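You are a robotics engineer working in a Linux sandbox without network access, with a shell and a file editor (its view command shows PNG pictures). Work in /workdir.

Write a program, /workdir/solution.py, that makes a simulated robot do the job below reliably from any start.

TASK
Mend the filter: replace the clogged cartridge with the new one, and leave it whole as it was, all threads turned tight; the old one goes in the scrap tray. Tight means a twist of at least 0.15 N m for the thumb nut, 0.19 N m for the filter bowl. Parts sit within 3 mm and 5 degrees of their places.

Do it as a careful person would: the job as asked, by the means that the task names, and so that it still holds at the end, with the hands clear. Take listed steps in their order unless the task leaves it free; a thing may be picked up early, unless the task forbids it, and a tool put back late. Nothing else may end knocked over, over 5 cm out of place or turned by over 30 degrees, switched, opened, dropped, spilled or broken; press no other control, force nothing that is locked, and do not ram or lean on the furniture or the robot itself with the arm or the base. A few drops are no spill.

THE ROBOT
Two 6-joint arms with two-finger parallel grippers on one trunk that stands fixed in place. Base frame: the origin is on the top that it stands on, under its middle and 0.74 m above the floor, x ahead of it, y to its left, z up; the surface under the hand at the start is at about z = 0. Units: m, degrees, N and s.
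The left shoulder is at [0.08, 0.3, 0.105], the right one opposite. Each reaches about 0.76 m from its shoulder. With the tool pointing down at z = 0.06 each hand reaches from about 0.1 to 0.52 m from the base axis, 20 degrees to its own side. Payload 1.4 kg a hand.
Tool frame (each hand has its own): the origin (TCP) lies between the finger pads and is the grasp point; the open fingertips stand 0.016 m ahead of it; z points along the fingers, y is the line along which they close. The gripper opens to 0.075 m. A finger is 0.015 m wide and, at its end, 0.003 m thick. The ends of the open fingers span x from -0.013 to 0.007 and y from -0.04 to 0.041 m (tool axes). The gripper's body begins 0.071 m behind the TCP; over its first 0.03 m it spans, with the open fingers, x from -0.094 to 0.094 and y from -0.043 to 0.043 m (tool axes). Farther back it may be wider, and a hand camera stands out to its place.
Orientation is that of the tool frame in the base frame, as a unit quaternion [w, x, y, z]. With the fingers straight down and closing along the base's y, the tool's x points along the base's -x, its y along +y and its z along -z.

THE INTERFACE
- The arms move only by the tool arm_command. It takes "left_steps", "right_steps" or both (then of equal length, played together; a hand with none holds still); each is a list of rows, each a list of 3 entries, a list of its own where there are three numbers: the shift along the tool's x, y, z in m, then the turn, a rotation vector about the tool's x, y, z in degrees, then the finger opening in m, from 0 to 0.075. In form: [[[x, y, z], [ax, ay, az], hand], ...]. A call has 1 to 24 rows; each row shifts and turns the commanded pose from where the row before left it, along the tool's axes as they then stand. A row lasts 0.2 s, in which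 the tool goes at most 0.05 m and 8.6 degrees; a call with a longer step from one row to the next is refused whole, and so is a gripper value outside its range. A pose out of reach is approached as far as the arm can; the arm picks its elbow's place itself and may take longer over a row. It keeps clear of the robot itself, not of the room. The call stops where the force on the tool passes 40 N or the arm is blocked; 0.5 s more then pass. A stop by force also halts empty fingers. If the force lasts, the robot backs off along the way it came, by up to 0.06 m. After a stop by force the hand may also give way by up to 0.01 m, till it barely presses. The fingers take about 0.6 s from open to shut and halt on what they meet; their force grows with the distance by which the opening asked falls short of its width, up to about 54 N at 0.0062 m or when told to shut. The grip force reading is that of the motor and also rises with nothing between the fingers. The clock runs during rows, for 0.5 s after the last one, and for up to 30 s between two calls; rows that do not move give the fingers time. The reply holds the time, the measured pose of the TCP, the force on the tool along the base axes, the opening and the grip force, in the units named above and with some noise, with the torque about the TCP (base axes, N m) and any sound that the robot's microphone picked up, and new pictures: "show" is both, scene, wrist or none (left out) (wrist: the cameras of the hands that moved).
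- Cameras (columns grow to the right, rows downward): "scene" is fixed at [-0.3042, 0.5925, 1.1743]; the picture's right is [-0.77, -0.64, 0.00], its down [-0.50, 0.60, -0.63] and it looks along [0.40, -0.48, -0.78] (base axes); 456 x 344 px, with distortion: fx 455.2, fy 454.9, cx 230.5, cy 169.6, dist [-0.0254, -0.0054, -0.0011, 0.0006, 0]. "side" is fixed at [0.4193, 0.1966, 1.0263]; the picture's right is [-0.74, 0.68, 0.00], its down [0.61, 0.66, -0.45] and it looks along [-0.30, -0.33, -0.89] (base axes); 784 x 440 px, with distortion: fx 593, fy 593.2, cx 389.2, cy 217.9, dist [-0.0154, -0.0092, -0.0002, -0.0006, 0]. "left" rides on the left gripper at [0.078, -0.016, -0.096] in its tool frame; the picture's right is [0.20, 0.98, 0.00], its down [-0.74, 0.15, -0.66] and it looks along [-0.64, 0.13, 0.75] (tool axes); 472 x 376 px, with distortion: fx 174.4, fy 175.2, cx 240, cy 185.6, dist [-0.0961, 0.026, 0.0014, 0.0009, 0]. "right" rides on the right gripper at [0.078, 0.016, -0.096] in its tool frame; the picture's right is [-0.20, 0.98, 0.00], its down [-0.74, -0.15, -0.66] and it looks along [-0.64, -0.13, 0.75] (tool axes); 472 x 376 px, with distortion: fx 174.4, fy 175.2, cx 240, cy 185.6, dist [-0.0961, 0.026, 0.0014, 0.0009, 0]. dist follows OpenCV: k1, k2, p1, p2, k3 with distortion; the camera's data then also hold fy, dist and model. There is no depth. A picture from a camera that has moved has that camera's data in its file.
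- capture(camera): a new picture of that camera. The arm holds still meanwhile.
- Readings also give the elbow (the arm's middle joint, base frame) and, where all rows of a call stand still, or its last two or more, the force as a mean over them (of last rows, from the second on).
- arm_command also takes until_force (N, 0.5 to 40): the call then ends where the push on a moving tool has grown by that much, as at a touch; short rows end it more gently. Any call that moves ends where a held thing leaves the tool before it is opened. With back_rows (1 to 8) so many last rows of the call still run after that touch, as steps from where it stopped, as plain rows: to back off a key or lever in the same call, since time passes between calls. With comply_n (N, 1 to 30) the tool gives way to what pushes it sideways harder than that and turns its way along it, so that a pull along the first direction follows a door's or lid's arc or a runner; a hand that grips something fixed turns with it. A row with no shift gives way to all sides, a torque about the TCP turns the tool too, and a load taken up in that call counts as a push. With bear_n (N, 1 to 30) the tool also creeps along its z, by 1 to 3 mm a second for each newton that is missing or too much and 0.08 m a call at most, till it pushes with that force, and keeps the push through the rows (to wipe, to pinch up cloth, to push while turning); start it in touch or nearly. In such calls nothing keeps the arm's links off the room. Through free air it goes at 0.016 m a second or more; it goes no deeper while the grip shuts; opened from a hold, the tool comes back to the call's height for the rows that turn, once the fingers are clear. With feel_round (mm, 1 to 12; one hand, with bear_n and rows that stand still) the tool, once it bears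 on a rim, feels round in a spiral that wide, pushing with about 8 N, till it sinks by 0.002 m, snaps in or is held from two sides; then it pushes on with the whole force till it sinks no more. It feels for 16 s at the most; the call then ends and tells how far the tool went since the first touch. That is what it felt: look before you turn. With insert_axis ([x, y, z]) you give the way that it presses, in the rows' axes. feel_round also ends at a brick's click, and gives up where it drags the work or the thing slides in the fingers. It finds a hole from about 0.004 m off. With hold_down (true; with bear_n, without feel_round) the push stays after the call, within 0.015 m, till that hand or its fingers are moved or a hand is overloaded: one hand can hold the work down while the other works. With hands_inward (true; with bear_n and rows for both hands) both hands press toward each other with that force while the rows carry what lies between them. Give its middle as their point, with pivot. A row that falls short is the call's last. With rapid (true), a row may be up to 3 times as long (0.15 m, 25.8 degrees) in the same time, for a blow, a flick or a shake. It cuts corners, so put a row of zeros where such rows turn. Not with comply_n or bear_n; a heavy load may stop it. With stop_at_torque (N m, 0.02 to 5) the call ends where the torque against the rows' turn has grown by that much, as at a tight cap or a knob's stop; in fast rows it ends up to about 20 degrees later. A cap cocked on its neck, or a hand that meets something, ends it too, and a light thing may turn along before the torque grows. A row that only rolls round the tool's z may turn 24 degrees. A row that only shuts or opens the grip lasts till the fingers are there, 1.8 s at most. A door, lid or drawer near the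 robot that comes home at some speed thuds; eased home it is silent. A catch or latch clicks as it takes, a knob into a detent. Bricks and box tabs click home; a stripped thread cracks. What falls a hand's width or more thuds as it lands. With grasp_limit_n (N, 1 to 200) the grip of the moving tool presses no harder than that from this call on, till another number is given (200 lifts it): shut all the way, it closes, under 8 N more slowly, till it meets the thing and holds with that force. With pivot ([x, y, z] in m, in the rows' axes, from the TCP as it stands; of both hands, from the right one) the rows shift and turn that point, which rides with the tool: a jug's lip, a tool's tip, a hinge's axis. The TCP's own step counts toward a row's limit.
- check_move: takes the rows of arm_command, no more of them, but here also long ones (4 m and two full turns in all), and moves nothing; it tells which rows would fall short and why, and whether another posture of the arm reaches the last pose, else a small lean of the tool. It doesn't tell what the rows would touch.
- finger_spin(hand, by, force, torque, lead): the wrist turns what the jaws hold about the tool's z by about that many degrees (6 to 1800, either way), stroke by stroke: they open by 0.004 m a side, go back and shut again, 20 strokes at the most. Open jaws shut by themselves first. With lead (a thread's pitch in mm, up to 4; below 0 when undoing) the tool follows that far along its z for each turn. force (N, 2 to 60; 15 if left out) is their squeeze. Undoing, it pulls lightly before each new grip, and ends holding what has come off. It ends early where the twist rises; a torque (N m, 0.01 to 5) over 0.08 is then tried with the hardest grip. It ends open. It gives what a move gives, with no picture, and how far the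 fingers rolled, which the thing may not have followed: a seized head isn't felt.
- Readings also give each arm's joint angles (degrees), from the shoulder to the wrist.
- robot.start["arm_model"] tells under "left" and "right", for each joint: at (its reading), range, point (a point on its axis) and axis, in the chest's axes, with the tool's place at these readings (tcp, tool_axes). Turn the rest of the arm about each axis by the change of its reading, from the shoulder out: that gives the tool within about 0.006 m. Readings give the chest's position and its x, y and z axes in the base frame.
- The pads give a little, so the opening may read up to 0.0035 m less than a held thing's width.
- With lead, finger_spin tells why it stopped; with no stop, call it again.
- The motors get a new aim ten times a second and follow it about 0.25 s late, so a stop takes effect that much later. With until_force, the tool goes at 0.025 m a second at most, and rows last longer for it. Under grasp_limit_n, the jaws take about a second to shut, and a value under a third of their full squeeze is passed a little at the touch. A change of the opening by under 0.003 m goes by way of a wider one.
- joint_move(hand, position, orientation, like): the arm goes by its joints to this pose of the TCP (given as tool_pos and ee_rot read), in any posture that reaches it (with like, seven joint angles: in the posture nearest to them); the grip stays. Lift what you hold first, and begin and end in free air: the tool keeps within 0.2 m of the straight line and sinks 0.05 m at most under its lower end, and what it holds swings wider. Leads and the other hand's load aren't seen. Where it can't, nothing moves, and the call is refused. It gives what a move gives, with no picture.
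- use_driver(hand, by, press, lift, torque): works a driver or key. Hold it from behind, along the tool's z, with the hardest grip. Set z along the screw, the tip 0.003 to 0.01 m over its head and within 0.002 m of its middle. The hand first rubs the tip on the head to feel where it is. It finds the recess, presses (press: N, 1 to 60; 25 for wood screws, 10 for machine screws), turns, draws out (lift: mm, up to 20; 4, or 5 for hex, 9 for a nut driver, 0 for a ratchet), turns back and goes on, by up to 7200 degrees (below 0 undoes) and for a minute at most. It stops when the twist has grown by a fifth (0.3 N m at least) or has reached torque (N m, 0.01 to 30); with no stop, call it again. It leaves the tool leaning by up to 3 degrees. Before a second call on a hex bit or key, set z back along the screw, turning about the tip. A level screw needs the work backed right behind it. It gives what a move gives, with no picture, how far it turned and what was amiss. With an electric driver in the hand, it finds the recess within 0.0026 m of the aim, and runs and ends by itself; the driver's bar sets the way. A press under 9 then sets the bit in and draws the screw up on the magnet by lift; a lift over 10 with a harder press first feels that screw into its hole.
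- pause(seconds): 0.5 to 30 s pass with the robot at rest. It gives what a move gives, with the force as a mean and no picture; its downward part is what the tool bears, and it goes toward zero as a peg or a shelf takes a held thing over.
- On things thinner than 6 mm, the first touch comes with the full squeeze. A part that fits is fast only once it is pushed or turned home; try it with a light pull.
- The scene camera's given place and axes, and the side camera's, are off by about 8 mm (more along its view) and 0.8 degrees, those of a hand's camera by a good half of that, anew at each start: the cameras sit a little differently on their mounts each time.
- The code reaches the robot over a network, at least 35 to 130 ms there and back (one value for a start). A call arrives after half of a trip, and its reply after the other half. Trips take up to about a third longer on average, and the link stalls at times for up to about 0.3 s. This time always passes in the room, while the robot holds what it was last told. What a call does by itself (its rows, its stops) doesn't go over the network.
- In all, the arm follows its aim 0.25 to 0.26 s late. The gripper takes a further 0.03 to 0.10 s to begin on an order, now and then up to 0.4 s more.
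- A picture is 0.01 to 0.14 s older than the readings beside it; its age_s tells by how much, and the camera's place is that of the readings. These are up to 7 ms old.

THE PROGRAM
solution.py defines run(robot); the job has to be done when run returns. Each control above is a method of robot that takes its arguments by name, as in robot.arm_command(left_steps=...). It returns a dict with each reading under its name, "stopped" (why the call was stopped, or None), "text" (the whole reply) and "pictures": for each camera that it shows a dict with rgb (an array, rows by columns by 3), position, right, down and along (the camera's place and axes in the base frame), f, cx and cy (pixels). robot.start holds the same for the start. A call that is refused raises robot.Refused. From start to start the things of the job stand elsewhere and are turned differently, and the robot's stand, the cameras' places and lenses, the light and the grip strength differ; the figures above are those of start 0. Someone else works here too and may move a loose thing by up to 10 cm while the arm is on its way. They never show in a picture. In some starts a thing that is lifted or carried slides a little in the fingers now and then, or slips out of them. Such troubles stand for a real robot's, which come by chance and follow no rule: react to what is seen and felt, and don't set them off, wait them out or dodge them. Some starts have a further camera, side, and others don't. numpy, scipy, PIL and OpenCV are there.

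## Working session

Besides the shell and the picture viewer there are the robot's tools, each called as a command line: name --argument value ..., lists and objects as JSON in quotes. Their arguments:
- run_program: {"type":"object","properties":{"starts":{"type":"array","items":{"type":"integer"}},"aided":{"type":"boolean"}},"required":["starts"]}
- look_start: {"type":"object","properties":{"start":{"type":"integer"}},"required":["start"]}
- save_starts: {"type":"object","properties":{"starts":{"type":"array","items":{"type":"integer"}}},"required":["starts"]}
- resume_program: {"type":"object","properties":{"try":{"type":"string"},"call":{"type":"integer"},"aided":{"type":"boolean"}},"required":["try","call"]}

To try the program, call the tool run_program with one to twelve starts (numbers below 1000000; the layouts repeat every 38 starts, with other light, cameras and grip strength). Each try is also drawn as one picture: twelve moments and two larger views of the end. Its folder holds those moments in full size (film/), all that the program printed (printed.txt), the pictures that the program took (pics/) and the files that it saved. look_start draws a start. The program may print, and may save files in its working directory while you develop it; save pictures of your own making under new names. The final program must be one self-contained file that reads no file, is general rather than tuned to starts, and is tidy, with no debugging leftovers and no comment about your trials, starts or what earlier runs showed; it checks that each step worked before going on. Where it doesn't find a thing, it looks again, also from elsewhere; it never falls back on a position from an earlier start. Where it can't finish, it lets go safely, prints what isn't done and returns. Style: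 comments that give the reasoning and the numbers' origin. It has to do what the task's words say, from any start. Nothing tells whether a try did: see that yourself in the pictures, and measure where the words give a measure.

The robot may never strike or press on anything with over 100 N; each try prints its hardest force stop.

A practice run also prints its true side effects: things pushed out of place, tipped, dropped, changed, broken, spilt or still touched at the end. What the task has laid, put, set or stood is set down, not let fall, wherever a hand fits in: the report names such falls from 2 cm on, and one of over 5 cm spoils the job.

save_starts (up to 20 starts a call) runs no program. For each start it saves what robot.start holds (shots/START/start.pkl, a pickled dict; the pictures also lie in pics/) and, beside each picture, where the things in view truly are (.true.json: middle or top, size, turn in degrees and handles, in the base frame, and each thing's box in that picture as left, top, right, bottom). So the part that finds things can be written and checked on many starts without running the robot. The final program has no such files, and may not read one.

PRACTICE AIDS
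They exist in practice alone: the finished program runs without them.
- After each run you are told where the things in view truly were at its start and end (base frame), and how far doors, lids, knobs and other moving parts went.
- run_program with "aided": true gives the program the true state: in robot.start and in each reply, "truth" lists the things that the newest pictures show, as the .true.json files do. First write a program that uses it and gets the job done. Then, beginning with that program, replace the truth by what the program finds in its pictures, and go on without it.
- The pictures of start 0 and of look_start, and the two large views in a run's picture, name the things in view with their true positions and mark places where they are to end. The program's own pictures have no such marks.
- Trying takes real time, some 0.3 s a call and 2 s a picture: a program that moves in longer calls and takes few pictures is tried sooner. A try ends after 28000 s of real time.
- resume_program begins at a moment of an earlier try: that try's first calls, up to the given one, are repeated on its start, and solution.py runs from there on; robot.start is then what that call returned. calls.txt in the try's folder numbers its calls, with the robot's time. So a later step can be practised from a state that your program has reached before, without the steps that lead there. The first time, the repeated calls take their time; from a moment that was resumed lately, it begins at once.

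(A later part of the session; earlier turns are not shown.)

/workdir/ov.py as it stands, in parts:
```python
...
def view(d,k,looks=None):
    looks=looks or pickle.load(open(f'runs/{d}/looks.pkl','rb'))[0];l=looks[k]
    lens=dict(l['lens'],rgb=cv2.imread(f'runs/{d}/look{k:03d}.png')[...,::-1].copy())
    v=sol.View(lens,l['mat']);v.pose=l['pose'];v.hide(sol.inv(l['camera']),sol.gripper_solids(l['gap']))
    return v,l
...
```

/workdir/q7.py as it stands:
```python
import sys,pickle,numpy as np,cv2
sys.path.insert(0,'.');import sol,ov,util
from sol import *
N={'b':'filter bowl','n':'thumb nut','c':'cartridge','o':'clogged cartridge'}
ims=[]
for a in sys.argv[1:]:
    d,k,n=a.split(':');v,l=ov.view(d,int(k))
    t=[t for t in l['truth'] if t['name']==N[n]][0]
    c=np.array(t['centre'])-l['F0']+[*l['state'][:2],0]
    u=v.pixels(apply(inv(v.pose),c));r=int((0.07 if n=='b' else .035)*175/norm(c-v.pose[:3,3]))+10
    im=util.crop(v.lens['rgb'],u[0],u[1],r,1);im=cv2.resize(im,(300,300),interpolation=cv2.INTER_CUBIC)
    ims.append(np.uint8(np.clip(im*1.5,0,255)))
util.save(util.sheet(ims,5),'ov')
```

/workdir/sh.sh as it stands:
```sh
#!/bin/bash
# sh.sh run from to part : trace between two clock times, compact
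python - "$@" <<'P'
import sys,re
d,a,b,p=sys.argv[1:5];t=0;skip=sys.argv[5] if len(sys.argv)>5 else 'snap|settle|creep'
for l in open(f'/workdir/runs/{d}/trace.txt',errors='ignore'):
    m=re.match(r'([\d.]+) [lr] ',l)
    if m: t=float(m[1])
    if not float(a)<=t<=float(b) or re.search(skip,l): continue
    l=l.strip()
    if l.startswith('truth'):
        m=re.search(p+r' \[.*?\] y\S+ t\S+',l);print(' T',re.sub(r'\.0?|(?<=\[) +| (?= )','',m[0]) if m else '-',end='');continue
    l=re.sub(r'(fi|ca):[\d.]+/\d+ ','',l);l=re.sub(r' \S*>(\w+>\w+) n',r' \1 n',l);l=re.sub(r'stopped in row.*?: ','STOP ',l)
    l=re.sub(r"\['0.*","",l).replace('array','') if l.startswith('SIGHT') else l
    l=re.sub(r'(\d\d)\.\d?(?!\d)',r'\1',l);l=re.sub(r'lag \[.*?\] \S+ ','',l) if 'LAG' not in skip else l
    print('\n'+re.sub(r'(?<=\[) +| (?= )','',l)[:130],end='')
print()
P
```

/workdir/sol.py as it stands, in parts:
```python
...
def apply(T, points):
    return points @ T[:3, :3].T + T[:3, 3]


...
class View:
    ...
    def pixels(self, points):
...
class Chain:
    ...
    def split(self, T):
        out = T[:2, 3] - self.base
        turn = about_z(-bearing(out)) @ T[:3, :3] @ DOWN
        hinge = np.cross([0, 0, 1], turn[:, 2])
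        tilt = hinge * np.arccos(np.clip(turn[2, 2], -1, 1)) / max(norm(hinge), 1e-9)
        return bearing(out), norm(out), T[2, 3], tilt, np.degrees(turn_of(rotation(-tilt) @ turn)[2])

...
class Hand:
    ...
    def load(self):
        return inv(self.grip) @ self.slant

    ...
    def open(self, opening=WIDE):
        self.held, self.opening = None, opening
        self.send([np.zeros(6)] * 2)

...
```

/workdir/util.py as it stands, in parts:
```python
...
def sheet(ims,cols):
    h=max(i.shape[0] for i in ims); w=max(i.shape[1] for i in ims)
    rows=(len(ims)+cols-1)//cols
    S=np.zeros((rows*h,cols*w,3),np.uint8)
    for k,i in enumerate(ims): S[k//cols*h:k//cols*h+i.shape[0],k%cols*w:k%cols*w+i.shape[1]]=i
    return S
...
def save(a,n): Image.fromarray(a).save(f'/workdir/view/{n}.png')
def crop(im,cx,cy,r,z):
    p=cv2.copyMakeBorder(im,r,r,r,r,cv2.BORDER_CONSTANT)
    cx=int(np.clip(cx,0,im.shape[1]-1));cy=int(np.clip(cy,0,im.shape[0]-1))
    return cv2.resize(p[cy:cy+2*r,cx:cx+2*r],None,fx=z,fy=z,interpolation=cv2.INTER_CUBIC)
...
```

run_program --starts '[1009,77,79,80,86,101,102,103,104,105]' --aided true

```text
start 1009: the program ran to its end; ended at 902 s after 684 calls; force stops 0; side effects: none; picture: runs/039_start1009/film.png
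truly, at the start (base frame, m): cartridge middle [0.31, 0.092, 0.022], turned -130.0 degrees; thumb nut middle [0.22, 0.1, 0.103], turned -90.0 degrees; filter bowl middle [0.22, 0.1, 0.084], turned -90.0 degrees; clogged cartridge middle [0.22, 0.1, 0.074], turned -90.0 degrees; scrap top [0.225, 0.367, 0.004], turned -54.0 degrees; scrap tray middle [0.225, 0.367, 0.018], turned -54.0 degrees; leaflet middle [0.553, 0.105, 0.133], turned -83.0 degrees; dust mask middle [0.6, 0.6, 0.032], turned -70.0 degrees
truly, at the end (base frame, m): cartridge middle [0.221, 0.1, 0.074], turned -82.0 degrees; thumb nut middle [-0.018, 0.045, 0.014], turned -19.0 degrees; filter bowl middle [0.339, 0.208, 0.042], turned -36.0 degrees; clogged cartridge middle [0.221, 0.374, 0.026], turned 11.0 degrees; scrap top [0.225, 0.367, 0.004], turned -54.0 degrees; scrap tray middle [0.225, 0.367, 0.018], turned -54.0 degrees; leaflet middle [0.553, 0.105, 0.133], turned -83.0 degrees
DROP scr:clo draw_off tilt 0 z 127. @368
DROP scr:thu travel tilt 0 z 140. @528
no arm can get at the place for the thumb nut. @796
EXC Unfinished('the thumb nut was not found') wrap>work>attempt>recover>search
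cpu 45 clock 902 looks 67

start 77: the program ran to its end; ended at 399 s after 275 calls; force stops 0; side effects: none; picture: runs/039_start77/film.png
truly, at the start (base frame, m): cartridge middle [0.337, 0.106, 0.022], turned 2.0 degrees; thumb nut middle [0.22, 0.05, 0.103], turned -90.0 degrees; filter bowl middle [0.22, 0.05, 0.084], turned -90.0 degrees; clogged cartridge middle [0.22, 0.05, 0.074], turned -90.0 degrees; scrap top [0.221, 0.242, 0.004], turned -85.0 degrees; scrap tray middle [0.221, 0.242, 0.018], turned -85.0 degrees; leaflet middle [0.537, 0.106, 0.133], turned -71.0 degrees; dust mask middle [0.6, 0.55, 0.032], turned -70.0 degrees
truly, at the end (base frame, m): cartridge middle [0.337, 0.106, 0.022], turned 2.0 degrees; thumb nut middle [0.236, 0.202, 0.011], turned -53.0 degrees; filter bowl middle [0.082, 0.11, 0.042], turned -41.0 degrees; clogged cartridge middle [0.22, 0.05, 0.074], turned -90.0 degrees; scrap top [0.221, 0.242, 0.004], turned -85.0 degrees; scrap tray middle [0.221, 0.242, 0.018], turned -85.0 degrees; leaflet middle [0.537, 0.106, 0.133], turned -71.0 degrees
DROP put:thu travel tilt 0 z 150. @291
EXC Unfinished('the thumb nut was not found') wrap>work>attempt>recover>search
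cpu 17 clock 398 looks 21

start 79: the program ran to its end; ended at 887 s after 639 calls; force stops 0; side effects: none; picture: runs/039_start79/film.png
truly, at the start (base frame, m): cartridge middle [0.236, -0.211, 0.022], turned 38.0 degrees; thumb nut middle [0.22, -0.05, 0.103], turned -90.0 degrees; filter bowl middle [0.22, -0.05, 0.084], turned -90.0 degrees; clogged cartridge middle [0.22, -0.05, 0.074], turned -90.0 degrees; scrap top [0.244, 0.186, 0.004], turned -102.0 degrees; scrap tray middle [0.244, 0.186, 0.018], turned -102.0 degrees; dust mask middle [0.6, 0.45, 0.032], turned -70.0 degrees; leaflet middle [0.542, -0.009, 0.133], turned -101.0 degrees
truly, at the end (base frame, m): cartridge middle [0.22, -0.05, 0.074], turned 15.0 degrees; thumb nut middle [0.22, -0.05, 0.103], turned -67.0 degrees; filter bowl middle [0.22, -0.05, 0.084], turned -133.0 degrees; clogged cartridge middle [0.246, 0.194, 0.026], turned -54.0 degrees; scrap top [0.244, 0.186, 0.004], turned -102.0 degrees; scrap tray middle [0.244, 0.186, 0.018], turned -102.0 degrees
DROP put:fil draw_off tilt 0 z 95. @117
DROP ins:new travel tilt 0 z 148. @439
cpu 29 clock 887 looks 58

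start 80: the program ran to its end; ended at 1199 s after 821 calls; force stops 0; side effects: none; picture: runs/039_start80/film.png
truly, at the start (base frame, m): cartridge middle [0.3, -0.207, 0.022], turned 0.0 degrees; thumb nut middle [0.27, 0.0, 0.103], turned -90.0 degrees; filter bowl middle [0.27, 0.0, 0.084], turned -90.0 degrees; clogged cartridge middle [0.27, 0.0, 0.074], turned -90.0 degrees; scrap top [0.225, 0.252, 0.004], turned -100.0 degrees; scrap tray middle [0.225, 0.252, 0.018], turned -100.0 degrees; leaflet middle [0.539, -0.114, 0.133], turned -98.0 degrees; dust mask middle [0.65, 0.5, 0.032], turned -70.0 degrees
truly, at the end (base frame, m): cartridge middle [0.27, 0.0, 0.074], turned 35.0 degrees; thumb nut middle [0.27, 0.0, 0.103], turned 85.0 degrees; filter bowl middle [0.27, 0.0, 0.084], turned 22.0 degrees; clogged cartridge middle [0.222, 0.24, 0.026], turned -25.0 degrees; scrap top [0.225, 0.252, 0.004], turned -100.0 degrees; scrap tray middle [0.225, 0.252, 0.018], turned -100.0 degrees
DROP scr:thu travel tilt 7 z 147. @501
the left arm was held back. @541
the left arm was held back. @578
the left arm cannot reach [0.2 0.2 0.1]. @616
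the thumb nut did not catch the thread. @717
cpu 41 clock 1199 looks 85

start 86: the program ran to its end; ended at 404 s after 270 calls; force stops 0; side effects: vf nut on the floor; picture: runs/039_start86/film.png
truly, at the start (base frame, m): cartridge middle [0.168, 0.106, 0.022], turned 171.0 degrees; thumb nut middle [0.332, 0.163, 0.103], turned -135.0 degrees; filter bowl middle [0.332, 0.163, 0.084], turned -135.0 degrees; clogged cartridge middle [0.332, 0.163, 0.074], turned -135.0 degrees; scrap top [0.403, 0.369, 0.004], turned -126.0 degrees; scrap tray middle [0.403, 0.369, 0.018], turned -126.0 degrees; leaflet middle [0.525, -0.023, 0.133], turned -123.0 degrees
truly, at the end (base frame, m): cartridge middle [0.168, 0.106, 0.022], turned 171.0 degrees; thumb nut middle [-0.953, 1.351, -0.726], turned 163.0 degrees; filter bowl middle [0.236, 0.277, 0.042], turned -91.0 degrees; clogged cartridge middle [0.332, 0.162, 0.074], turned -135.0 degrees; scrap top [0.403, 0.369, 0.004], turned -126.0 degrees; scrap tray middle [0.403, 0.369, 0.018], turned -126.0 degrees
DROP put:thu rise tilt 21 z 150. @297
EXC Unfinished('the thumb nut was not found') wrap>work>attempt>recover>search
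cpu 17 clock 404 looks 20

start 101: the program ran to its end; ended at 1404 s after 966 calls; force stops 0; side effects: none; picture: runs/039_start101/film.png
truly, at the start (base frame, m): cartridge middle [0.134, -0.209, 0.022], turned -48.0 degrees; thumb nut middle [0.27, -0.1, 0.103], turned -90.0 degrees; filter bowl middle [0.27, -0.1, 0.084], turned -90.0 degrees; clogged cartridge middle [0.27, -0.1, 0.074], turned -90.0 degrees; scrap top [0.199, 0.114, 0.004], turned -109.0 degrees; dust mask middle [0.65, 0.4, 0.032], turned -70.0 degrees; scrap tray middle [0.199, 0.114, 0.018], turned -109.0 degrees; leaflet middle [0.6, -0.087, 0.133], turned -89.0 degrees
truly, at the end (base frame, m): cartridge middle [0.27, -0.1, 0.074], turned -47.0 degrees; thumb nut middle [0.27, -0.1, 0.103], turned 109.0 degrees; filter bowl middle [0.27, -0.1, 0.084], turned 69.0 degrees; clogged cartridge middle [0.202, 0.123, 0.026], turned -64.0 degrees; scrap top [0.199, 0.114, 0.004], turned -109.0 degrees; scrap tray middle [0.199, 0.114, 0.018], turned -109.0 degrees
DROP put:thu draw_off tilt 0 z 131. @285
the left arm was held back. @600
DROP scr:fil travel tilt 7 z 147. @1244
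cpu 97 clock 1404 looks 106

start 102: the program ran to its end; ended at 1620 s after 1262 calls; force stops 0; side effects: none; picture: runs/039_start102/film.png
truly, at the start (base frame, m): cartridge middle [0.191, -0.086, 0.022], turned -91.0 degrees; thumb nut middle [0.27, 0.0, 0.103], turned -90.0 degrees; filter bowl middle [0.27, 0.0, 0.084], turned -90.0 degrees; clogged cartridge middle [0.27, 0.0, 0.074], turned -90.0 degrees; scrap top [0.256, 0.238, 0.004], turned -89.0 degrees; scrap tray middle [0.256, 0.238, 0.018], turned -89.0 degrees; leaflet middle [0.529, -0.061, 0.133], turned -77.0 degrees; dust mask middle [0.65, 0.5, 0.032], turned -70.0 degrees
truly, at the end (base frame, m): cartridge middle [0.269, -0.001, 0.074], turned -56.0 degrees; thumb nut middle [0.27, 0.0, 0.103], turned -109.0 degrees; filter bowl middle [0.14, -0.085, 0.027], turned -111.0 degrees; clogged cartridge middle [0.26, 0.232, 0.026], turned -61.0 degrees; scrap top [0.256, 0.238, 0.004], turned -89.0 degrees; scrap tray middle [0.256, 0.238, 0.018], turned -89.0 degrees; leaflet middle [0.529, -0.061, 0.133], turned -77.0 degrees
DROP put:fil travel tilt 21 z 148. @139
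stopped in row 1 (left hand): the arm was blocked (arm near the robot' @1155
EXC Unfinished('the filter bowl could not be picked up') wrap>work>attempt>screw_on>take>pick
cpu 93 clock 1620 looks 165

start 103: the program ran to its end; ended at 843 s after 585 calls; force stops 0; side effects: none; picture: runs/039_start103/film.png
truly, at the start (base frame, m): cartridge middle [0.198, -0.207, 0.022], turned -77.0 degrees; thumb nut middle [0.22, -0.05, 0.103], turned -90.0 degrees; filter bowl middle [0.22, -0.05, 0.084], turned -90.0 degrees; clogged cartridge middle [0.22, -0.05, 0.074], turned -90.0 degrees; scrap top [0.218, 0.164, 0.004], turned -98.0 degrees; leaflet middle [0.411, -0.166, 0.133], turned -93.0 degrees; scrap tray middle [0.218, 0.164, 0.018], turned -98.0 degrees; dust mask middle [0.6, 0.45, 0.032], turned -70.0 degrees
truly, at the end (base frame, m): cartridge middle [0.22, -0.05, 0.074], turned -113.0 degrees; thumb nut middle [0.22, -0.05, 0.103], turned -68.0 degrees; filter bowl middle [0.22, -0.05, 0.084], turned -98.0 degrees; clogged cartridge middle [0.221, 0.164, 0.026], turned -37.0 degrees; scrap top [0.219, 0.164, 0.004], turned -98.0 degrees; leaflet middle [0.411, -0.166, 0.133], turned -93.0 degrees; scrap tray middle [0.219, 0.164, 0.018], turned -98.0 degrees
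DROP scr:clo draw_off tilt 0 z 134. @347
cpu 26 clock 843 looks 50

start 104: the program ran to its end; ended at 1001 s after 708 calls; force stops 0; side effects: none; picture: runs/039_start104/film.png
truly, at the start (base frame, m): cartridge middle [0.121, -0.134, 0.022], turned -98.0 degrees; thumb nut middle [0.27, 0.0, 0.103], turned -90.0 degrees; filter bowl middle [0.27, 0.0, 0.084], turned -90.0 degrees; clogged cartridge middle [0.27, 0.0, 0.074], turned -90.0 degrees; scrap top [0.307, 0.185, 0.004], turned -94.0 degrees; scrap tray middle [0.307, 0.185, 0.018], turned -94.0 degrees; leaflet middle [0.568, -0.078, 0.133], turned -105.0 degrees
truly, at the end (base frame, m): cartridge middle [0.271, 0.0, 0.074], turned -172.0 degrees; thumb nut middle [0.27, 0.0, 0.103], turned -15.0 degrees; filter bowl middle [0.27, 0.0, 0.084], turned 29.0 degrees; clogged cartridge middle [0.309, 0.183, 0.026], turned 2.0 degrees; scrap top [0.307, 0.185, 0.004], turned -94.0 degrees; scrap tray middle [0.307, 0.185, 0.018], turned -94.0 degrees
DROP scr:clo draw_off tilt 0 z 76. @358
DROP scr:thu travel tilt 14 z 149. @540
cpu 31 clock 1001 looks 61

start 105: the program ran to its end; ended at 869 s after 637 calls; force stops 0; side effects: none; picture: runs/039_start105/film.png
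truly, at the start (base frame, m): cartridge middle [0.255, -0.241, 0.022], turned -88.0 degrees; thumb nut middle [0.27, -0.1, 0.103], turned -90.0 degrees; filter bowl middle [0.27, -0.1, 0.084], turned -90.0 degrees; clogged cartridge middle [0.27, -0.1, 0.074], turned -90.0 degrees; scrap top [0.229, 0.169, 0.004], turned -79.0 degrees; leaflet middle [0.483, -0.077, 0.133], turned -89.0 degrees; scrap tray middle [0.229, 0.169, 0.018], turned -79.0 degrees; dust mask middle [0.65, 0.4, 0.032], turned -70.0 degrees
truly, at the end (base frame, m): cartridge middle [0.27, -0.1, 0.074], turned -119.0 degrees; thumb nut middle [0.27, -0.1, 0.103], turned -73.0 degrees; filter bowl middle [0.27, -0.1, 0.084], turned -129.0 degrees; clogged cartridge middle [0.231, 0.164, 0.026], turned -66.0 degrees; scrap top [0.229, 0.169, 0.004], turned -79.0 degrees; scrap tray middle [0.229, 0.169, 0.018], turned -79.0 degrees; leaflet middle [0.483, -0.077, 0.133], turned -89.0 degrees
DROP put:fil draw_off tilt 0 z 98. @117
DROP ins:new rise tilt 14 z 53. @449
cpu 27 clock 869 looks 52
```

```bash
cd /workdir && for f in $(grep -l "left the fingers" runs/0[23]*/trace.txt); do echo $f; grep -B7 -m1 "left the fingers" $f | grep -v "truth\|WAY\|CHOSE" | sed -E 's/ \S*>(\w+>\w+) n/ \1 n/; s/lag \[[^]]*\] \S+ //; s/ +/ /g' | cut -c1-170; done; python - <<'EOF'
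import glob,json,numpy as np
for f in sorted(glob.glob('runs/036_start1001/pics/*_[lr]*.png'))[10:22]:
    j=json.load(open(f[:-4]+'.json'));print(f.split('/')[-1],np.round(j['position'],3),end='; ')
EOF
```

```text
runs/022_start9/trace.txt
 File "/workdir/sol.py", line 520, in follow
 return self.send(rows, **options)
 ~~~~~~~~~^^^^^^^^^^^^^^^^^
 File "/workdir/rec.py", line 30, in send
 try: return send0(h,rows,**o)
 ~~~~~^^^^^^^^^^^^
 File "/workdir/sol.py", line 512, in send
 raise Mishap(f"the {self.held.name} left the fingers")
runs/030_start41/trace.txt
122.0 r travel>go n5 p [-53. -81.5 140.2] sp100 F [2 2 4] tz 0.02 op 51.2 32 
126.6 r travel>go n20 p [ 38.2 -253.9 139. ] sp0 F [-2 -2 -4] tz 0.06 op 51.2 31 
127.8 r travel>go n3 p [ 87.3 -254.5 139.2] sp0 F [-5 0 -5] tz 0.06 op 51.2 31 
128.6 r look>snap n1 p [ 87.6 -254.7 139.3] sp0 F [-2 0 -1] tz 0.00 op 51.2 32 
 LOOK 5 fixed fi:0.93/159 fi:1.00/44 p [ 87.4 -254.9 139. ] held [ 1.6 -0.6 56.7 -1.4]
131.7 r set_down>go n8 p [ 89.4 -254.9 26.4] sp-0 F [-4 0 -1] tz -0.00 op 10.2 0 stopped in row 8 (right hand): the held thing left the tool; the commanded pose is now th
>>> Another go: the filter bowl left the fingers.
runs/030_start51/trace.txt
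432.9 r close_in>go n4 p [ -28. -190.4 26.4] sp-0 F [ 0 0 -1] tz -0.01 op 29.2 10 
435.1 r rise>go n8 p [ -28.6 -190.8 137.5] sp-0 F [-2 -1 -2] tz 0.03 op 29.2 10 
435.9 r look>snap n1 p [ -28.4 -190.8 137.5] sp0 F [ 0 -1 -1] tz 0.01 op 29.2 10 
 LOOK 30 fixed fi:0.94/195 fi:1.00/43 p [ -28. -190.4 138.3] held [ 4.9 0. 37.8 -9.8]
436.9 r travel>go n1 p [ -35.5 -196.1 138.2] sp0 F [3 4 3] tz -0.08 op 29.2 11 
439.0 r travel>go n4 p [ -94.1 -136.5 136.2] sp0 F [ 0 -1 0] tz -0.06 op 8.9 0 stopped in row 4 (right hand): the held thing left the tool; the commanded pose is now the 
>>> Another go: the new cartridge left the fingers.
runs/030_start53/trace.txt
152.1 l regrip>go n6 p [-0.3 0.5 43.4] sp-100 F [ 2 -1 1] tz -0.01 op 74.5 0 
152.8 l regrip>settle n1 p [-0.7 0.9 43.5] sp-100 F [ 0 1 -1] tz 0.03 op 74.5 0 
153.7 l regrip>settle n1 p [ 0.2 -0.8 46.7] sp-100 F [-1 1 -1] tz 0.01 op 74.5 0 
154.4 l regrip>settle n1 p [ 0.3 -0.9 46.3] sp-100 F [ 1 -1 1] tz 0.02 op 74.5 0 
155.2 l regrip>settle n1 p [ 0. 0.5 44.5] sp-100 F [ 2 -6 2] tz 0.07 op 74.5 0 
157.0 l regrip>shut n2 p [-0.5 0.4 43.1] sp-100 F [0 2 0] tz -0.04 op 51.1 30 
159.4 l unscrew>roll n11 p [ 30.8 -18.1 44.6] sp22 F [ 0 4 -3] tz -0.06 op 26.9 1 stopped in row 9 (left hand): the held thing left the tool; the commanded pose is now th
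>>> Another go: the filter bowl left the fingers.
runs/030_start55/trace.txt
144.3 r regrip>shut n2 p [-0. 0.1 41. ] sp-100 F [-1 -1 1] tz -0.05 op 51.2 31 
147.1 r unscrew>roll n11 p [-1.5 -0.3 42.4] sp100 F [2 5 3] tz -0.07 op 51.0 31 
148.3 r unscrew>comes_off n3 p [-2.3 -1.4 51. ] sp100 F [ 0 -1 -2] tz -0.03 op 51.0 31 
149.4 r draw_off>go n3 p [-2.1 0.3 66.4] sp100 F [-1 -1 -3] tz 0.01 op 51.0 31 
150.6 r draw_off>go n3 p [-2.1 -0.3 86.3] sp100 F [-1 -1 -3] tz -0.01 op 51.0 31 
151.8 r draw_off>go n3 p [ -1.9 0.6 108.2] sp100 F [-1 -2 -1] tz -0.01 op 51.9 0 
153.0 r draw_off>go n3 p [ -0.2 -0.8 118.4] sp100 F [0 3 0] tz 0.01 op 15.2 0 stopped in row 3 (right hand): the held thing left the tool; the commanded pose is now the m
>>> Another go: the filter bowl left the fingers.
runs/030_start58/trace.txt
738.5 r look>snap n1 p [ -39.9 -147.2 11. ] sp-89 F [0 0 0] tz -0.01 op 74.8 0 
 LOOK 49 fixed fi:0.80/409 p [ -39.9 -147.5 10.6] 
 SIGHT filter bowl (array([ -62. , -109.6, 27.9]), 'lying -59') ['0.97', '0.77', '0.97', '0.12', '0.32', '0.32']
739.6 r close_in>go n1 p [ -38.8 -147.7 7.8] sp-88 F [0 0 1] tz -0.00 op 74.8 0 
741.4 r close_in>shut n2 p [ -39.7 -148.4 6. ] sp-88 F [0 0 0] tz 0.02 op 51.2 31 
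742.8 r close_in>go n4 p [ -40.6 -148.1 27.9] sp-89 F [ 1 0 -1] tz 0.03 op 45.6 0 
>>> Another go: the filter bowl left the fingers.
112_left.png [0.073 0.151 0.171]; 125_left.png [0.074 0.152 0.209]; 137_left.png [0.324 0.051 0.267]; 140_left.png [0.326 0.047 0.237]; 154_left.png [0.232 0.069 0.258]; 163_left.png [0.197 0.059 0.256]; 170_left.png [0.323 0.052 0.267]; 173_left.png [0.325 0.047 0.236]; 273_left.png [ 0.223 -0.07   0.257]; 277_left.png [0.318 0.225 0.254]; 280_left.png [0.316 0.225 0.136]; 293_left.png [0.317 0.224 0.136]; 
```

```bash
cd /workdir && grep "LOOK\|SIGHT" runs/039_start77/trace.txt | tail -24 | cut -c1-110 | grep -v "False" | awk '{printf "%s %s | ",$1,$2}'; python - <<'EOF'
import pickle,numpy as np,sol
for d in ('039_start77','030_start42'):
    L=pickle.load(open(f'runs/{d}/looks.pkl','rb'))[0]
    print(d,[(k,l['side'][0]) for k,l in enumerate(L) if k>len(L)-12 and any(t['name']=='thumb nut' for t in l['truth'])])
EOF
```

```text
SIGHT filter | LOOK 8 | LOOK 9 | LOOK 10 | LOOK 11 | LOOK 12 | LOOK 13 | LOOK 14 | LOOK 15 | LOOK 16 | LOOK 17 | LOOK 18 | LOOK 19 | LOOK 20 | 039_start77 [(10, 'l'), (11, 'l'), (12, 'l'), (13, 'l'), (14, 'r'), (15, 'l'), (16, 'r'), (17, 'l'), (18, 'r'), (19, 'l'), (20, 'r')]
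030_start42 [(11, 'l'), (12, 'l'), (13, 'l'), (14, 'l'), (15, 'r'), (16, 'l'), (17, 'r'), (18, 'l'), (19, 'r'), (20, 'l'), (21, 'r')]
```

```bash
cd /workdir && sed -i 's/np.clip(im\*1.5,0,255)/np.clip(im*1.15,0,255)/' q7.py && python q7.py 039_start77:11:n 039_start77:13:n 039_start77:15:n 039_start77:17:n 039_start77:16:n 030_start42:12:n 030_start42:14:n 030_start42:16:n 030_start42:18:n 030_start42:17:n
```

```text
(no output)
```

View /workdir/view/ov.png

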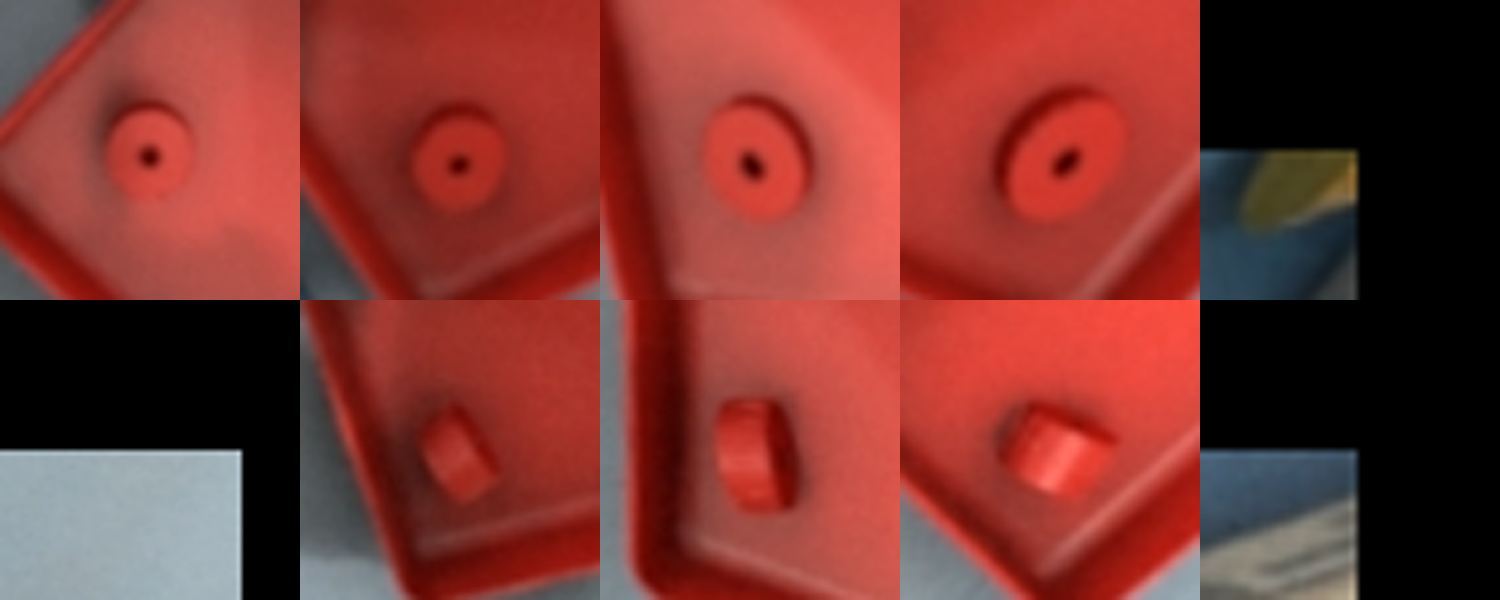

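```bash
cd /workdir && cat > q13.py <<'EOF'
import sys,pickle,numpy as np,cv2
import sol,ov,util
from sol import *
ims=[[],[],[]]
for a in '039_start77:11 039_start77:13 039_start77:15 030_start42:12 030_start42:14 030_start42:16'.split():
    d,k=a.split(':');v,l=ov.view(d,int(k))
    t=[t for t in l['truth'] if t['name']=='thumb nut'][0]
    c=np.array(t['centre'])-l['F0']+[*l['state'][:2],0]
    u=v.pixels(apply(inv(v.pose),c));r=62
    ch=cv2.GaussianBlur(v.channel['red'],(0,0),1)
    th=cv2.morphologyEx(ch,cv2.MORPH_TOPHAT,np.ones((31,31)))
    rel=th/np.maximum(ch,30)
    for row,im in zip(ims,(ch*1.4,np.clip(rel*600,0,255),(rel>.1)*255)):
        im=np.uint8(np.clip(im,0,255))[...,None].repeat(3,2)
        row.append(cv2.resize(util.crop(im,u[0],u[1],r,1),(248,248),interpolation=cv2.INTER_CUBIC))
util.save(util.sheet(sum(ims,[]),6),'ov')
EOF
python q13.py
```

```text
(no output)
```

View /workdir/view/ov.png

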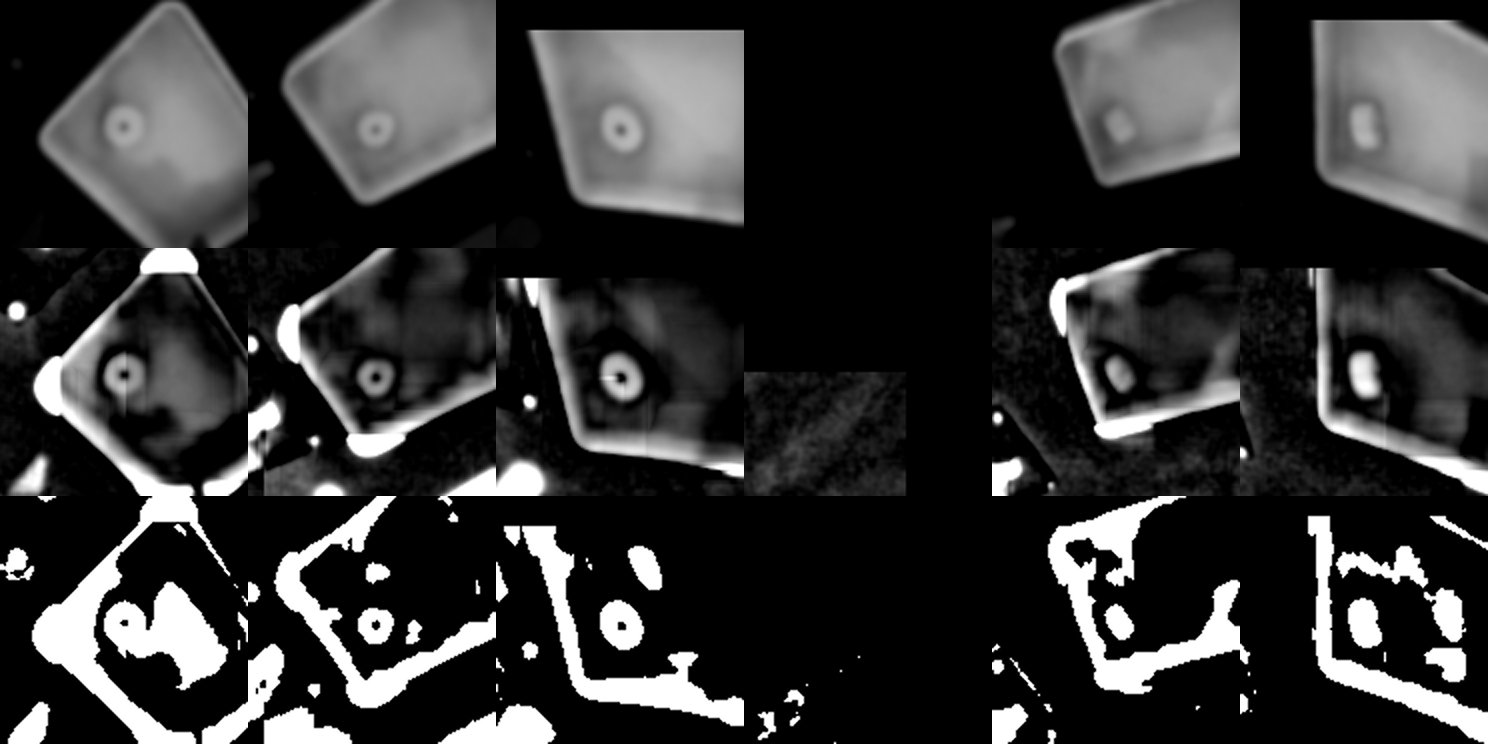

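```bash
cd /workdir && ./sh.sh 039_start102 690 1000 bowl 'snap|settle|creep|travel|rise|hover|open|close_in>go|touch|ease' | grep -v "^LOOK.*p \[[^]]*\] *$" | cut -c1-110 | head -64
```

```text
691 l screw_on>roll n21 p [-2.1 -1.3 98] sp-74 F [4 -6 5] tz 0.09 op 25 46
695 l screw_on>roll n9 p [0.1 0.5 96 ] sp100 F [3 -4 2] tz -0.06 op 43 0
695 l regrip>go n1 p [0.1 0.4 95] sp100 F [0 -1 0] tz -0.02 op 43 0
697 l regrip>shut n2 p [0.4 0.4 96] sp100 F [1 -2 0] tz -0.04 op 25 45
704 l screw_on>roll n21 p [-1.9 -1.4 96] sp-74 F [1 -5 2] tz 0.11 op 25 45
708 l screw_on>roll n9 p [0.4 -0.4 96] sp100 F [-2 3 -2] tz -0.07 op 44 0
709 l regrip>go n1 p [0.5 0.1 96] sp100 F [2 -1 1] tz -0.01 op 44 0
710 l regrip>shut n2 p [-0.1 -0.1 96] sp100 F [0 0 0] tz 0.01 op 25 47
713 l screw_on>roll n21 p [-1. -1.4 96] sp61 F [3 -2 2] tz -0.09 op 25 46 STOP the torque grew by the amount a
714 l prove>roll n2 p [-0.9 -1.1 96] sp60 F [-1 0 0] tz 0.18 op 25 46
715 l prove>roll n2 p [-0.8 -1.1 96] sp58 F [0 -2 1] tz 0.20 op 25 46
716 l prove>roll n2 p [-0.2 -0.1 96] sp55 F [-6 2 0] tz 0.33 op 25 46
717 l prove>roll n2 p [-0.5 -0.7 96] sp52 F [1 -4 1] tz 0.32 op 25 47
718 l prove>roll n2 p [-0.6 -0.8 96] sp50 F [4 -7 5] tz 0.43 op 25 46
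719 l prove>roll n2 p [-1.5 -1. 96] sp47 F [-1 0 -1] tz 0.43 op 25 46
LOOK 33 fixed p [1. -0.8 116 ] T bowl [-206 108 -15] y-104 t91
LEVEL thumb nut 94 ['1.00', '0.98']
WAY left [-210 111 -5.5] sp76 lean 0 True
CHOSE screw_on>take>pick filter bowl left room [33 33]
LOOK 34 fixed p [-211 110 151] T bowl [-206 108 -15] y-104 t91
SIGHT filter bowl (([-167, 99, 27]), 'lying 166') ['1.00', '0.74', '1.00', '0.12', '0.48', '1.00', '0.74', '1.
LOOK 35 fixed p [-213 109 54] T bowl [-206 108 -15] y-104 t91
SIGHT filter bowl (([-169 , 100 , 27]), 'lying 167') 
LOOK 36 NOFIX p [-212 111 -3.4] T bowl [-206 108 -15] y-104 t91
SIGHT filter bowl (([-169, 99, 27]), 'lying 167') 
744 l close_in>shut n2 p [-212 110 -6.6] sp76 F [0 -2 2] tz -0.02 op 50 34
WAY left [-174 114 0. ] sp-90 lean 0 True
CHOSE screw_on>take>pick>park filter bowl left room [26 26]
LOOK 37 NOFIX p [-212 111 146] held [1. -0.2 24 -0.5] T bowl [-206 109 131] y-106 t91
LOOK 38 fixed p [-176 113 148] held [1. -0.1 24 -0.5] T bowl [-183 111 132] y100 t91
757 l set_down>go n9 p [-172 116 24] sp-91 F [0 -3 2] tz -0.04 op 50 35
LOOK 39 fixed p [-174 114 25] held [0.9 -0.2 24 -0.5] T bowl [-181 111 9] y100 t91
769 l set_down>go n8 p [-174 113 88] sp-90 F [0 0 -2] tz -0.03 op 74 0
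LOOK 40 fixed p [-173 112 89] T bowl [-180 112 -15] y100 t91
SIGHT filter bowl (([-219, 106, 28]), 'lying 11') ['1.00', '0.48', '1.00', '0.29', '0.97', '0.49', '1.00', '0.
WAY left [-175 114 -4.2] sp-90 lean 0 False
WAY left [-175 114 -4.2] sp90 lean 0 True
CHOSE screw_on>take>pick filter bowl left room [26 23]
LOOK 41 fixed p [-177 114 150] T bowl [-180 112 -15] y100 t91
SIGHT filter bowl (([-221, 105, 27]), 'lying 10') ['1.00', '1.00', '1.00', '0.42', '0.56', '1.00', '1.00', '1.
LOOK 42 fixed p [-178 116 57] T bowl [-180 112 -15] y100 t91
SIGHT filter bowl (([-222, 106, 27]), 'lying 10') ['1.00', '1.00', '1.00', '0.06', '1.00', '1.00', '1.00', '0.
LOOK 43 fixed p [-179 115 -2. ] T bowl [-180 112 -15] y100 t91
SIGHT filter bowl (([-223, 106, 27 ]), 'lying 10') 
790 l close_in>shut n2 p [-178 115 -4.7] sp90 F [0 0 0] tz 0.00 op 51 32
WAY left [-174 114 0. ] sp-90 lean -0 True
CHOSE screw_on>take>pick>park filter bowl left room [26 24]
LOOK 44 fixed p [-179 121 146] held [0.9 0. 28 0.4] T bowl [-182 121 133] y99 t90
LOOK 45 fixed p [-175 116 148 ] held [1. -0. 28 0.4] T bowl [-174 117 133] y-79 t91
804 l set_down>go n9 p [-174 115 23] sp-89 F [-1 0 1] tz 0.07 op 51 32
LOOK 46 fixed p [-174 114 25] held [1.1 -0. 28 0.2] T bowl [-171 113 11] y-80 t91
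817 l set_down>go n8 p [-175 114 88] sp-90 F [0 0 -2] tz 0.01 op 74 0
LOOK 47 fixed p [-174 113 89] T bowl [-171 115 -15] y-79 t91
SIGHT filter bowl (([-130, 124, 27]), 'lying -169') ['1.00', '1.00', '1.00', '0.39', '0.98', '1.00', '1.00', '
WAY left [-175 123 -5.1] sp-89 lean -40 False
WAY left [-174 115 -5.1] sp-89 lean -40 False
WAY left [-174 115 -5.1] sp-89 lean 0 False
WAY left [-177 129 -5.1] sp-89 lean -40 False
WAY left [-174 115 -5.1] sp91 lean 0 True
CHOSE screw_on>take>pick filter bowl left room [26 22]
LOOK 48 fixed p [-176 111 151] T bowl [-171 115 -15] y-79 t91
SIGHT filter bowl (([-132 , 123, 27]), 'lying -170') ['1.00', '0.77', '1.00', '0.11', '0.42', '0.76', '1.00', 
LOOK 49 fixed p [-177 114 54] T bowl [-171 115 -15] y-79 t91
```

```bash
cd /workdir && ./sh.sh 039_start80 515 620 nut 'snap|settle|creep|hover|open|LAG_' | grep -v "^LOOK.*p \[[^]]*\] *$" | cut -c1-125 | grep -B7 ">>>" | head -40;  ./sh.sh 039_start101 480 1000 nut 'snap|settle|creep|travel|rise|hover|open|close_in>go|touch|ease|roll|regrip|LOOK|truth' | cut -c1-90 | head -40
```

```text
LOOK 35 fixed p [-37 80 29] T nut [-27 68 8] y-80 t180
SIGHT thumb nut (([-26, 68, 8.5]), 'up') ['1.00', '1.00', '0.33', '0.31', '0.52']
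534 l close_in>go n2 p [-36 81 17] sp-90 lag [-9.4 12 16] -0.3 F [1 -3 12] tz 0.09 op 56 0
LOOK 36 fixed p [-32 80 11] T nut [-27 68 8] y-80 t180
SIGHT thumb nut (([-26, 68, 7.6]), 'up') 
537 l close_in>go n1 p [-33 80 11] sp-90 lag [-5.2 11 13] -0.0 F [0 2 19] tz -0.09 op 56 1
541 l rise>go n11 p [-25 68 122] sp-90 lag [0. 0. 0.] 0.0 F [-2 3 -3] tz -0.03 op 56 0
>>> Another go: the left arm was held back.
--
LOOK 40 fixed p [-33 77 25] T nut [-27 68 8] y-80 t180
SIGHT thumb nut (([-26, 68, 8. ]), 'up') 
568 l close_in>go n2 p [-33 78 3.1] sp60 lag [-6.2 9.7 3.5] -0.3 F [1 -1 2] tz 0.01 op 56 0
LOOK 41 fixed p [-33 76 5.2] T nut [-27 68 8] y-80 t180
SIGHT thumb nut (([-26, 68, 7.7]), 'up') ['1.00', '0.97', '0.32', '0.37', '0.47', '0.52']
573 l close_in>go n1 p [-32 76 4.8] sp60 lag [-5.2 7.5 7. ] 0.3 F [-3 9 11] tz 0.04 op 55 0
577 l rise>go n11 p [-15 54 124 ] sp60 lag [0. 0. 0.] -0.0 F [-2 1 -3] tz 0.05 op 56 0
>>> Another go: the left arm was held back.
--
608 l close_in>go n1 p [-26 67 -0.6] sp0 lag [0.6 -1.2 2.8] -0.2 F [1 0 1] tz -0.00 op 55 0
610 l close_in>shut n2 p [-25 67 -2.8] sp0 lag [0.9 -0.8 0.8] -0.0 F [0 0 3] tz 0.02 op 25 46
612 l close_in>go n4 p [-27 70 32] sp-0 lag [-0.6 1.5 -5.3] 0.1 F [-1 1 -2] tz -0.02 op 25 46
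614 l rise>go n8 p [-28 71 146] sp-0 lag [-1. 0.7 -3.7] 0.3 F [-1 3 -3] tz -0.03 op 25 46
WAY left [111 221 0. ] sp90 lean 31 True
CHOSE screw_on>take>pick>park thumb nut left room [89 26]
LOOK 47 fixed p [-27 71 148] held [6.5 0. 18 -30] T nut [-27 71 147] y-79 t180
>>> Another go: the left arm cannot reach [0.2 0.2 0.1].

480 l retire>go n18 p [-124 543 190] sp1 F [1 0 1] tz 0.07 op 75 0
482 r retire>go n2 p [-105 -380 168] sp-0 F [-2 2 -5] tz 0.04 op 74 0
485 r retire>go n13 p [-70 -86 188] sp1 F [2 0 2] tz 0.03 op 74 0
SIGHT new cartridge (([-135, -110 , 0.1]), 'up') 
488 r retire>go n2 p [-49 -70 168] sp0 F [3 0 3] tz 0.08 op 74 0
491 r retire>go n13 p [-118 -357 189] sp-1 F [0 2 -2] tz -0.00 op 74 0
493 l retire>go n2 p [-111 566 168] sp0 F [-1 0 1] tz -0.01 op 75 0
497 l retire>go n13 p [-81 288 189] sp0 F [-1 1 -4] tz 0.03 op 75 0
SIGHT new cartridge (([-135, -108, -1.3]), 'up') 
501 l retire>go n2 p [-60 271 171 ] sp0 F [-1 1 0] tz -0.08 op 75 0
504 l retire>go n13 p [-125 544 189] sp0 F [0 -3 -3] tz 0.05 op 75 0
506 r retire>go n2 p [-103 -381 168] sp-1 F [-3 1 -2] tz 0.04 op 74 0
508 r retire>go n8 p [-27 -202 190] sp0 F [-1 -3 -4] tz 0.09 op 74 0
SIGHT new cartridge False 
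511 r retire>go n2 p [-0.6 -203 170] sp0 F [-2 -1 -1] tz 0.05 op 74 0
514 r retire>go n8 p [-117 -357 189] sp-1 F [1 0 1] tz 0.00 op 74 0
516 l retire>go n2 p [-113 567 168] sp-0 F [-2 0 -2] tz -0.01 op 75 0
518 l retire>go n8 p [-39 398 189] sp-0 F [2 2 2] tz -0.05 op 75 0
SIGHT new cartridge False 
521 l retire>go n2 p [-13 398 171] sp0 F [0 -1 0] tz -0.01 op 75 0
523 l retire>go n8 p [-123 542 191] sp1 F [2 -1 0] tz 0.01 op 75 0
525 r retire>go n2 p [-103 -379 168] sp-0 F [1 0 2] tz -0.03 op 74 0
530 r retire>go n18 p [-177 -26 189] sp1 F [1 -1 0] tz 0.06 op 74 0
SIGHT new cartridge (([-136, -110, 0.3]), 'up') ['1.00', '0.00', '0.36', '0.00', '0.49', '
533 r retire>go n2 p [-173 0.9 168 ] sp0 F [-1 -1 -1] tz -0.05 op 74 0
537 r retire>go n18 p [-118 -357 189 ] sp-0 F [1 0 0] tz -0.07 op 74 0
540 l retire>go n2 p [-111 565 168] sp-0 F [-1 -1 -2] tz 0.03 op 75 0
544 l retire>go n18 p [-180 233 188] sp-0 F [1 2 -5] tz -0.02 op 75 0
SIGHT new cartridge False 
548 l retire>go n2 p [-176 205 168] sp-0 F [0 2 -4] tz -0.06 op 75 0
552 l retire>go n18 p [-125 544 190] sp1 F [3 0 3] tz -0.05 op 75 0
554 r retire>go n2 p [-104 -380 169] sp-0 F [-2 -1 2] tz 0.01 op 74 0
555 r retire>go n3 p [-81 -329 190] sp-0 F [2 -1 2] tz -0.05 op 74 0
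SIGHT new cartridge False 
558 r retire>go n2 p [-63 -348 170] sp0 F [0 -1 2] tz 0.01 op 74 0
560 r retire>go n3 p [-117 -358 190 ] sp-0 F [4 -1 3] tz -0.06 op 74 0
562 l retire>go n2 p [-112 567 168] sp-0 F [0 0 0] tz 0.04 op 75 0
563 l retire>go n3 p [-89 519 190] sp0 F [-2 1 -2] tz -0.07 op 75 0
SIGHT new cartridge False []
```

```bash
cd /workdir && ./sh.sh 039_start101 420 1060 new 'snap|settle|creep|travel|rise|hover|open|close_in>go|touch|ease|roll|regrip|retire|truth' | grep -v "False *\(\[\]\)\?$" | cut -c1-100 | awk '!/^LOOK/ || /held/' | head -60
```

```text
420 r set_down>go n3 p [-68 222 52] sp0 F [0 0 -2] tz -0.03 op 58 0
SIGHT clogged cartridge (([-68, 223 , 3.7]), 'up') 
WAY left [-128 -129 8.4] sp-60 lean 30 True
CHOSE take>pick new cartridge left room [19 4.6]
SIGHT new cartridge (([-135, -110 , 0.1]), 'up') 
SIGHT new cartridge (([-135, -108, -1.3]), 'up') 
SIGHT new cartridge (([-136, -110, 0.3]), 'up') ['1.00', '0.00', '0.36', '0.00', '0.49', '0.08', '0.
WAY left [-135 -108 7.7] sp60 lean 20 True
CHOSE take>pick new cartridge left room [8.5 8.5]
SIGHT new cartridge (([-137, -110, -0.5]), 'up') ['1.00', '1.00', '0.33', '0.30', '0.18', '0.10', '0
SIGHT new cartridge (([-137, -110, -1.1]), 'up') ['1.00', '1.00', '0.04', '0.32', '0.29', '0.16', '0
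SIGHT new cartridge (([-137, -111, -0.6]), 'up') ['1.00', '1.00', '0.34', '0.08', '0.25']
596 l close_in>shut n2 p [-138 -111 3.2] sp60 F [0 0 1] tz -0.02 op 29 23
>>> Another go: the left arm was held back.
WAY left [-124 83 0. ] sp-30 lean 20 True
CHOSE put_away>park new cartridge left room [66 22 ]
LOOK 38 fixed p [-127 -94 149] held [6.9 0. 32 -19]
LOOK 39 fixed p [-125 75 161] held [6.9 -0.1 32 -19 ]
609 l set_down>go n9 p [-123 65 39] sp-31 F [2 -3 2] tz -0.01 op 29 23
LOOK 40 fixed p [-124 85 25] held [7. -0.1 32 -19]
623 l set_down>go n5 p [-124 84 47] sp-30 F [0 1 -2] tz -0.00 op 58 0
SIGHT new cartridge (([-125 , 84, -1.7]), 'up') 
WAY right [-125 84 7.3] sp0 lean 10 True
CHOSE take>pick new cartridge right room [61 7.6]
SIGHT new cartridge (([-125, 83, 0.6]), 'up') 
SIGHT new cartridge (([-201, 136, 0.3]), 'up') 
WAY left [-201 136 9.3] sp-60 lean 30 True
CHOSE take>pick new cartridge left room [26 6.4]
SIGHT new cartridge (([-200, 137, -0.2]), 'up') 
SIGHT new cartridge (([-200, 136, -2. ]), 'up') 
SIGHT new cartridge (([-200, 138, -0.5]), 'up') 
SIGHT new cartridge (([-201, 136, 0.1]), 'up') 
WAY left [-201 136 9.1] sp-60 lean 30 True
CHOSE take>pick new cartridge left room [26 6.7]
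SIGHT new cartridge (([-200, 137, -0.2]), 'up') 
SIGHT new cartridge (([-201 , 136, -1.8]), 'up') 
SIGHT new cartridge (([-200, 137, -0.5]), 'up') 
SIGHT new cartridge (([-200, 137, -0.6]), 'up') 
SIGHT new cartridge (([-201, 135, 0.2]), 'up') 
WAY left [-201 135 9.2] sp-60 lean 30 True
CHOSE take>pick new cartridge left room [26 6.4]
SIGHT new cartridge (([-200, 137, -0.2]), 'up') 
SIGHT new cartridge (([-200, 136, -1.9]), 'up') 
SIGHT new cartridge (([-200, 137, -0.5]), 'up') 
SIGHT new cartridge (([-201, 136, -0.3]), 'up') 
WAY left [-201 136 8.7] sp-60 lean 30 True
CHOSE take>pick new cartridge left room [26 6.5]
SIGHT new cartridge (([-200, 137, -0.8]), 'up') 
SIGHT new cartridge (([-201, 135, -1.9]), 'up') 
SIGHT new cartridge (([-201, 135, -1.7]), 'up') 
861 l close_in>shut n2 p [-201 136 8. ] sp-61 F [0 0 1] tz -0.01 op 28 23
LOOK 66 fixed p [-203 141 147 ] held [15 -0. 37 -30]
LOOK 67 fixed p [1.1 1.8 145] held [16 -0.2 44 -27]
LOOK 68 fixed p [-0.6 -0. 118] held [16 -0.2 44 -27]
LEVEL new cartridge 51 ['0.94', '0.28']
WAY right [-161 -537 -8.3] sp48 lean 40 True
CHOSE screw_on>take>pick thumb nut right room [45 40 ]
SIGHT thumb nut (([-162, -533, 13]), 'lying -24') 
SIGHT thumb nut (([-151, -540, 16]), 'lying 142') 
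```

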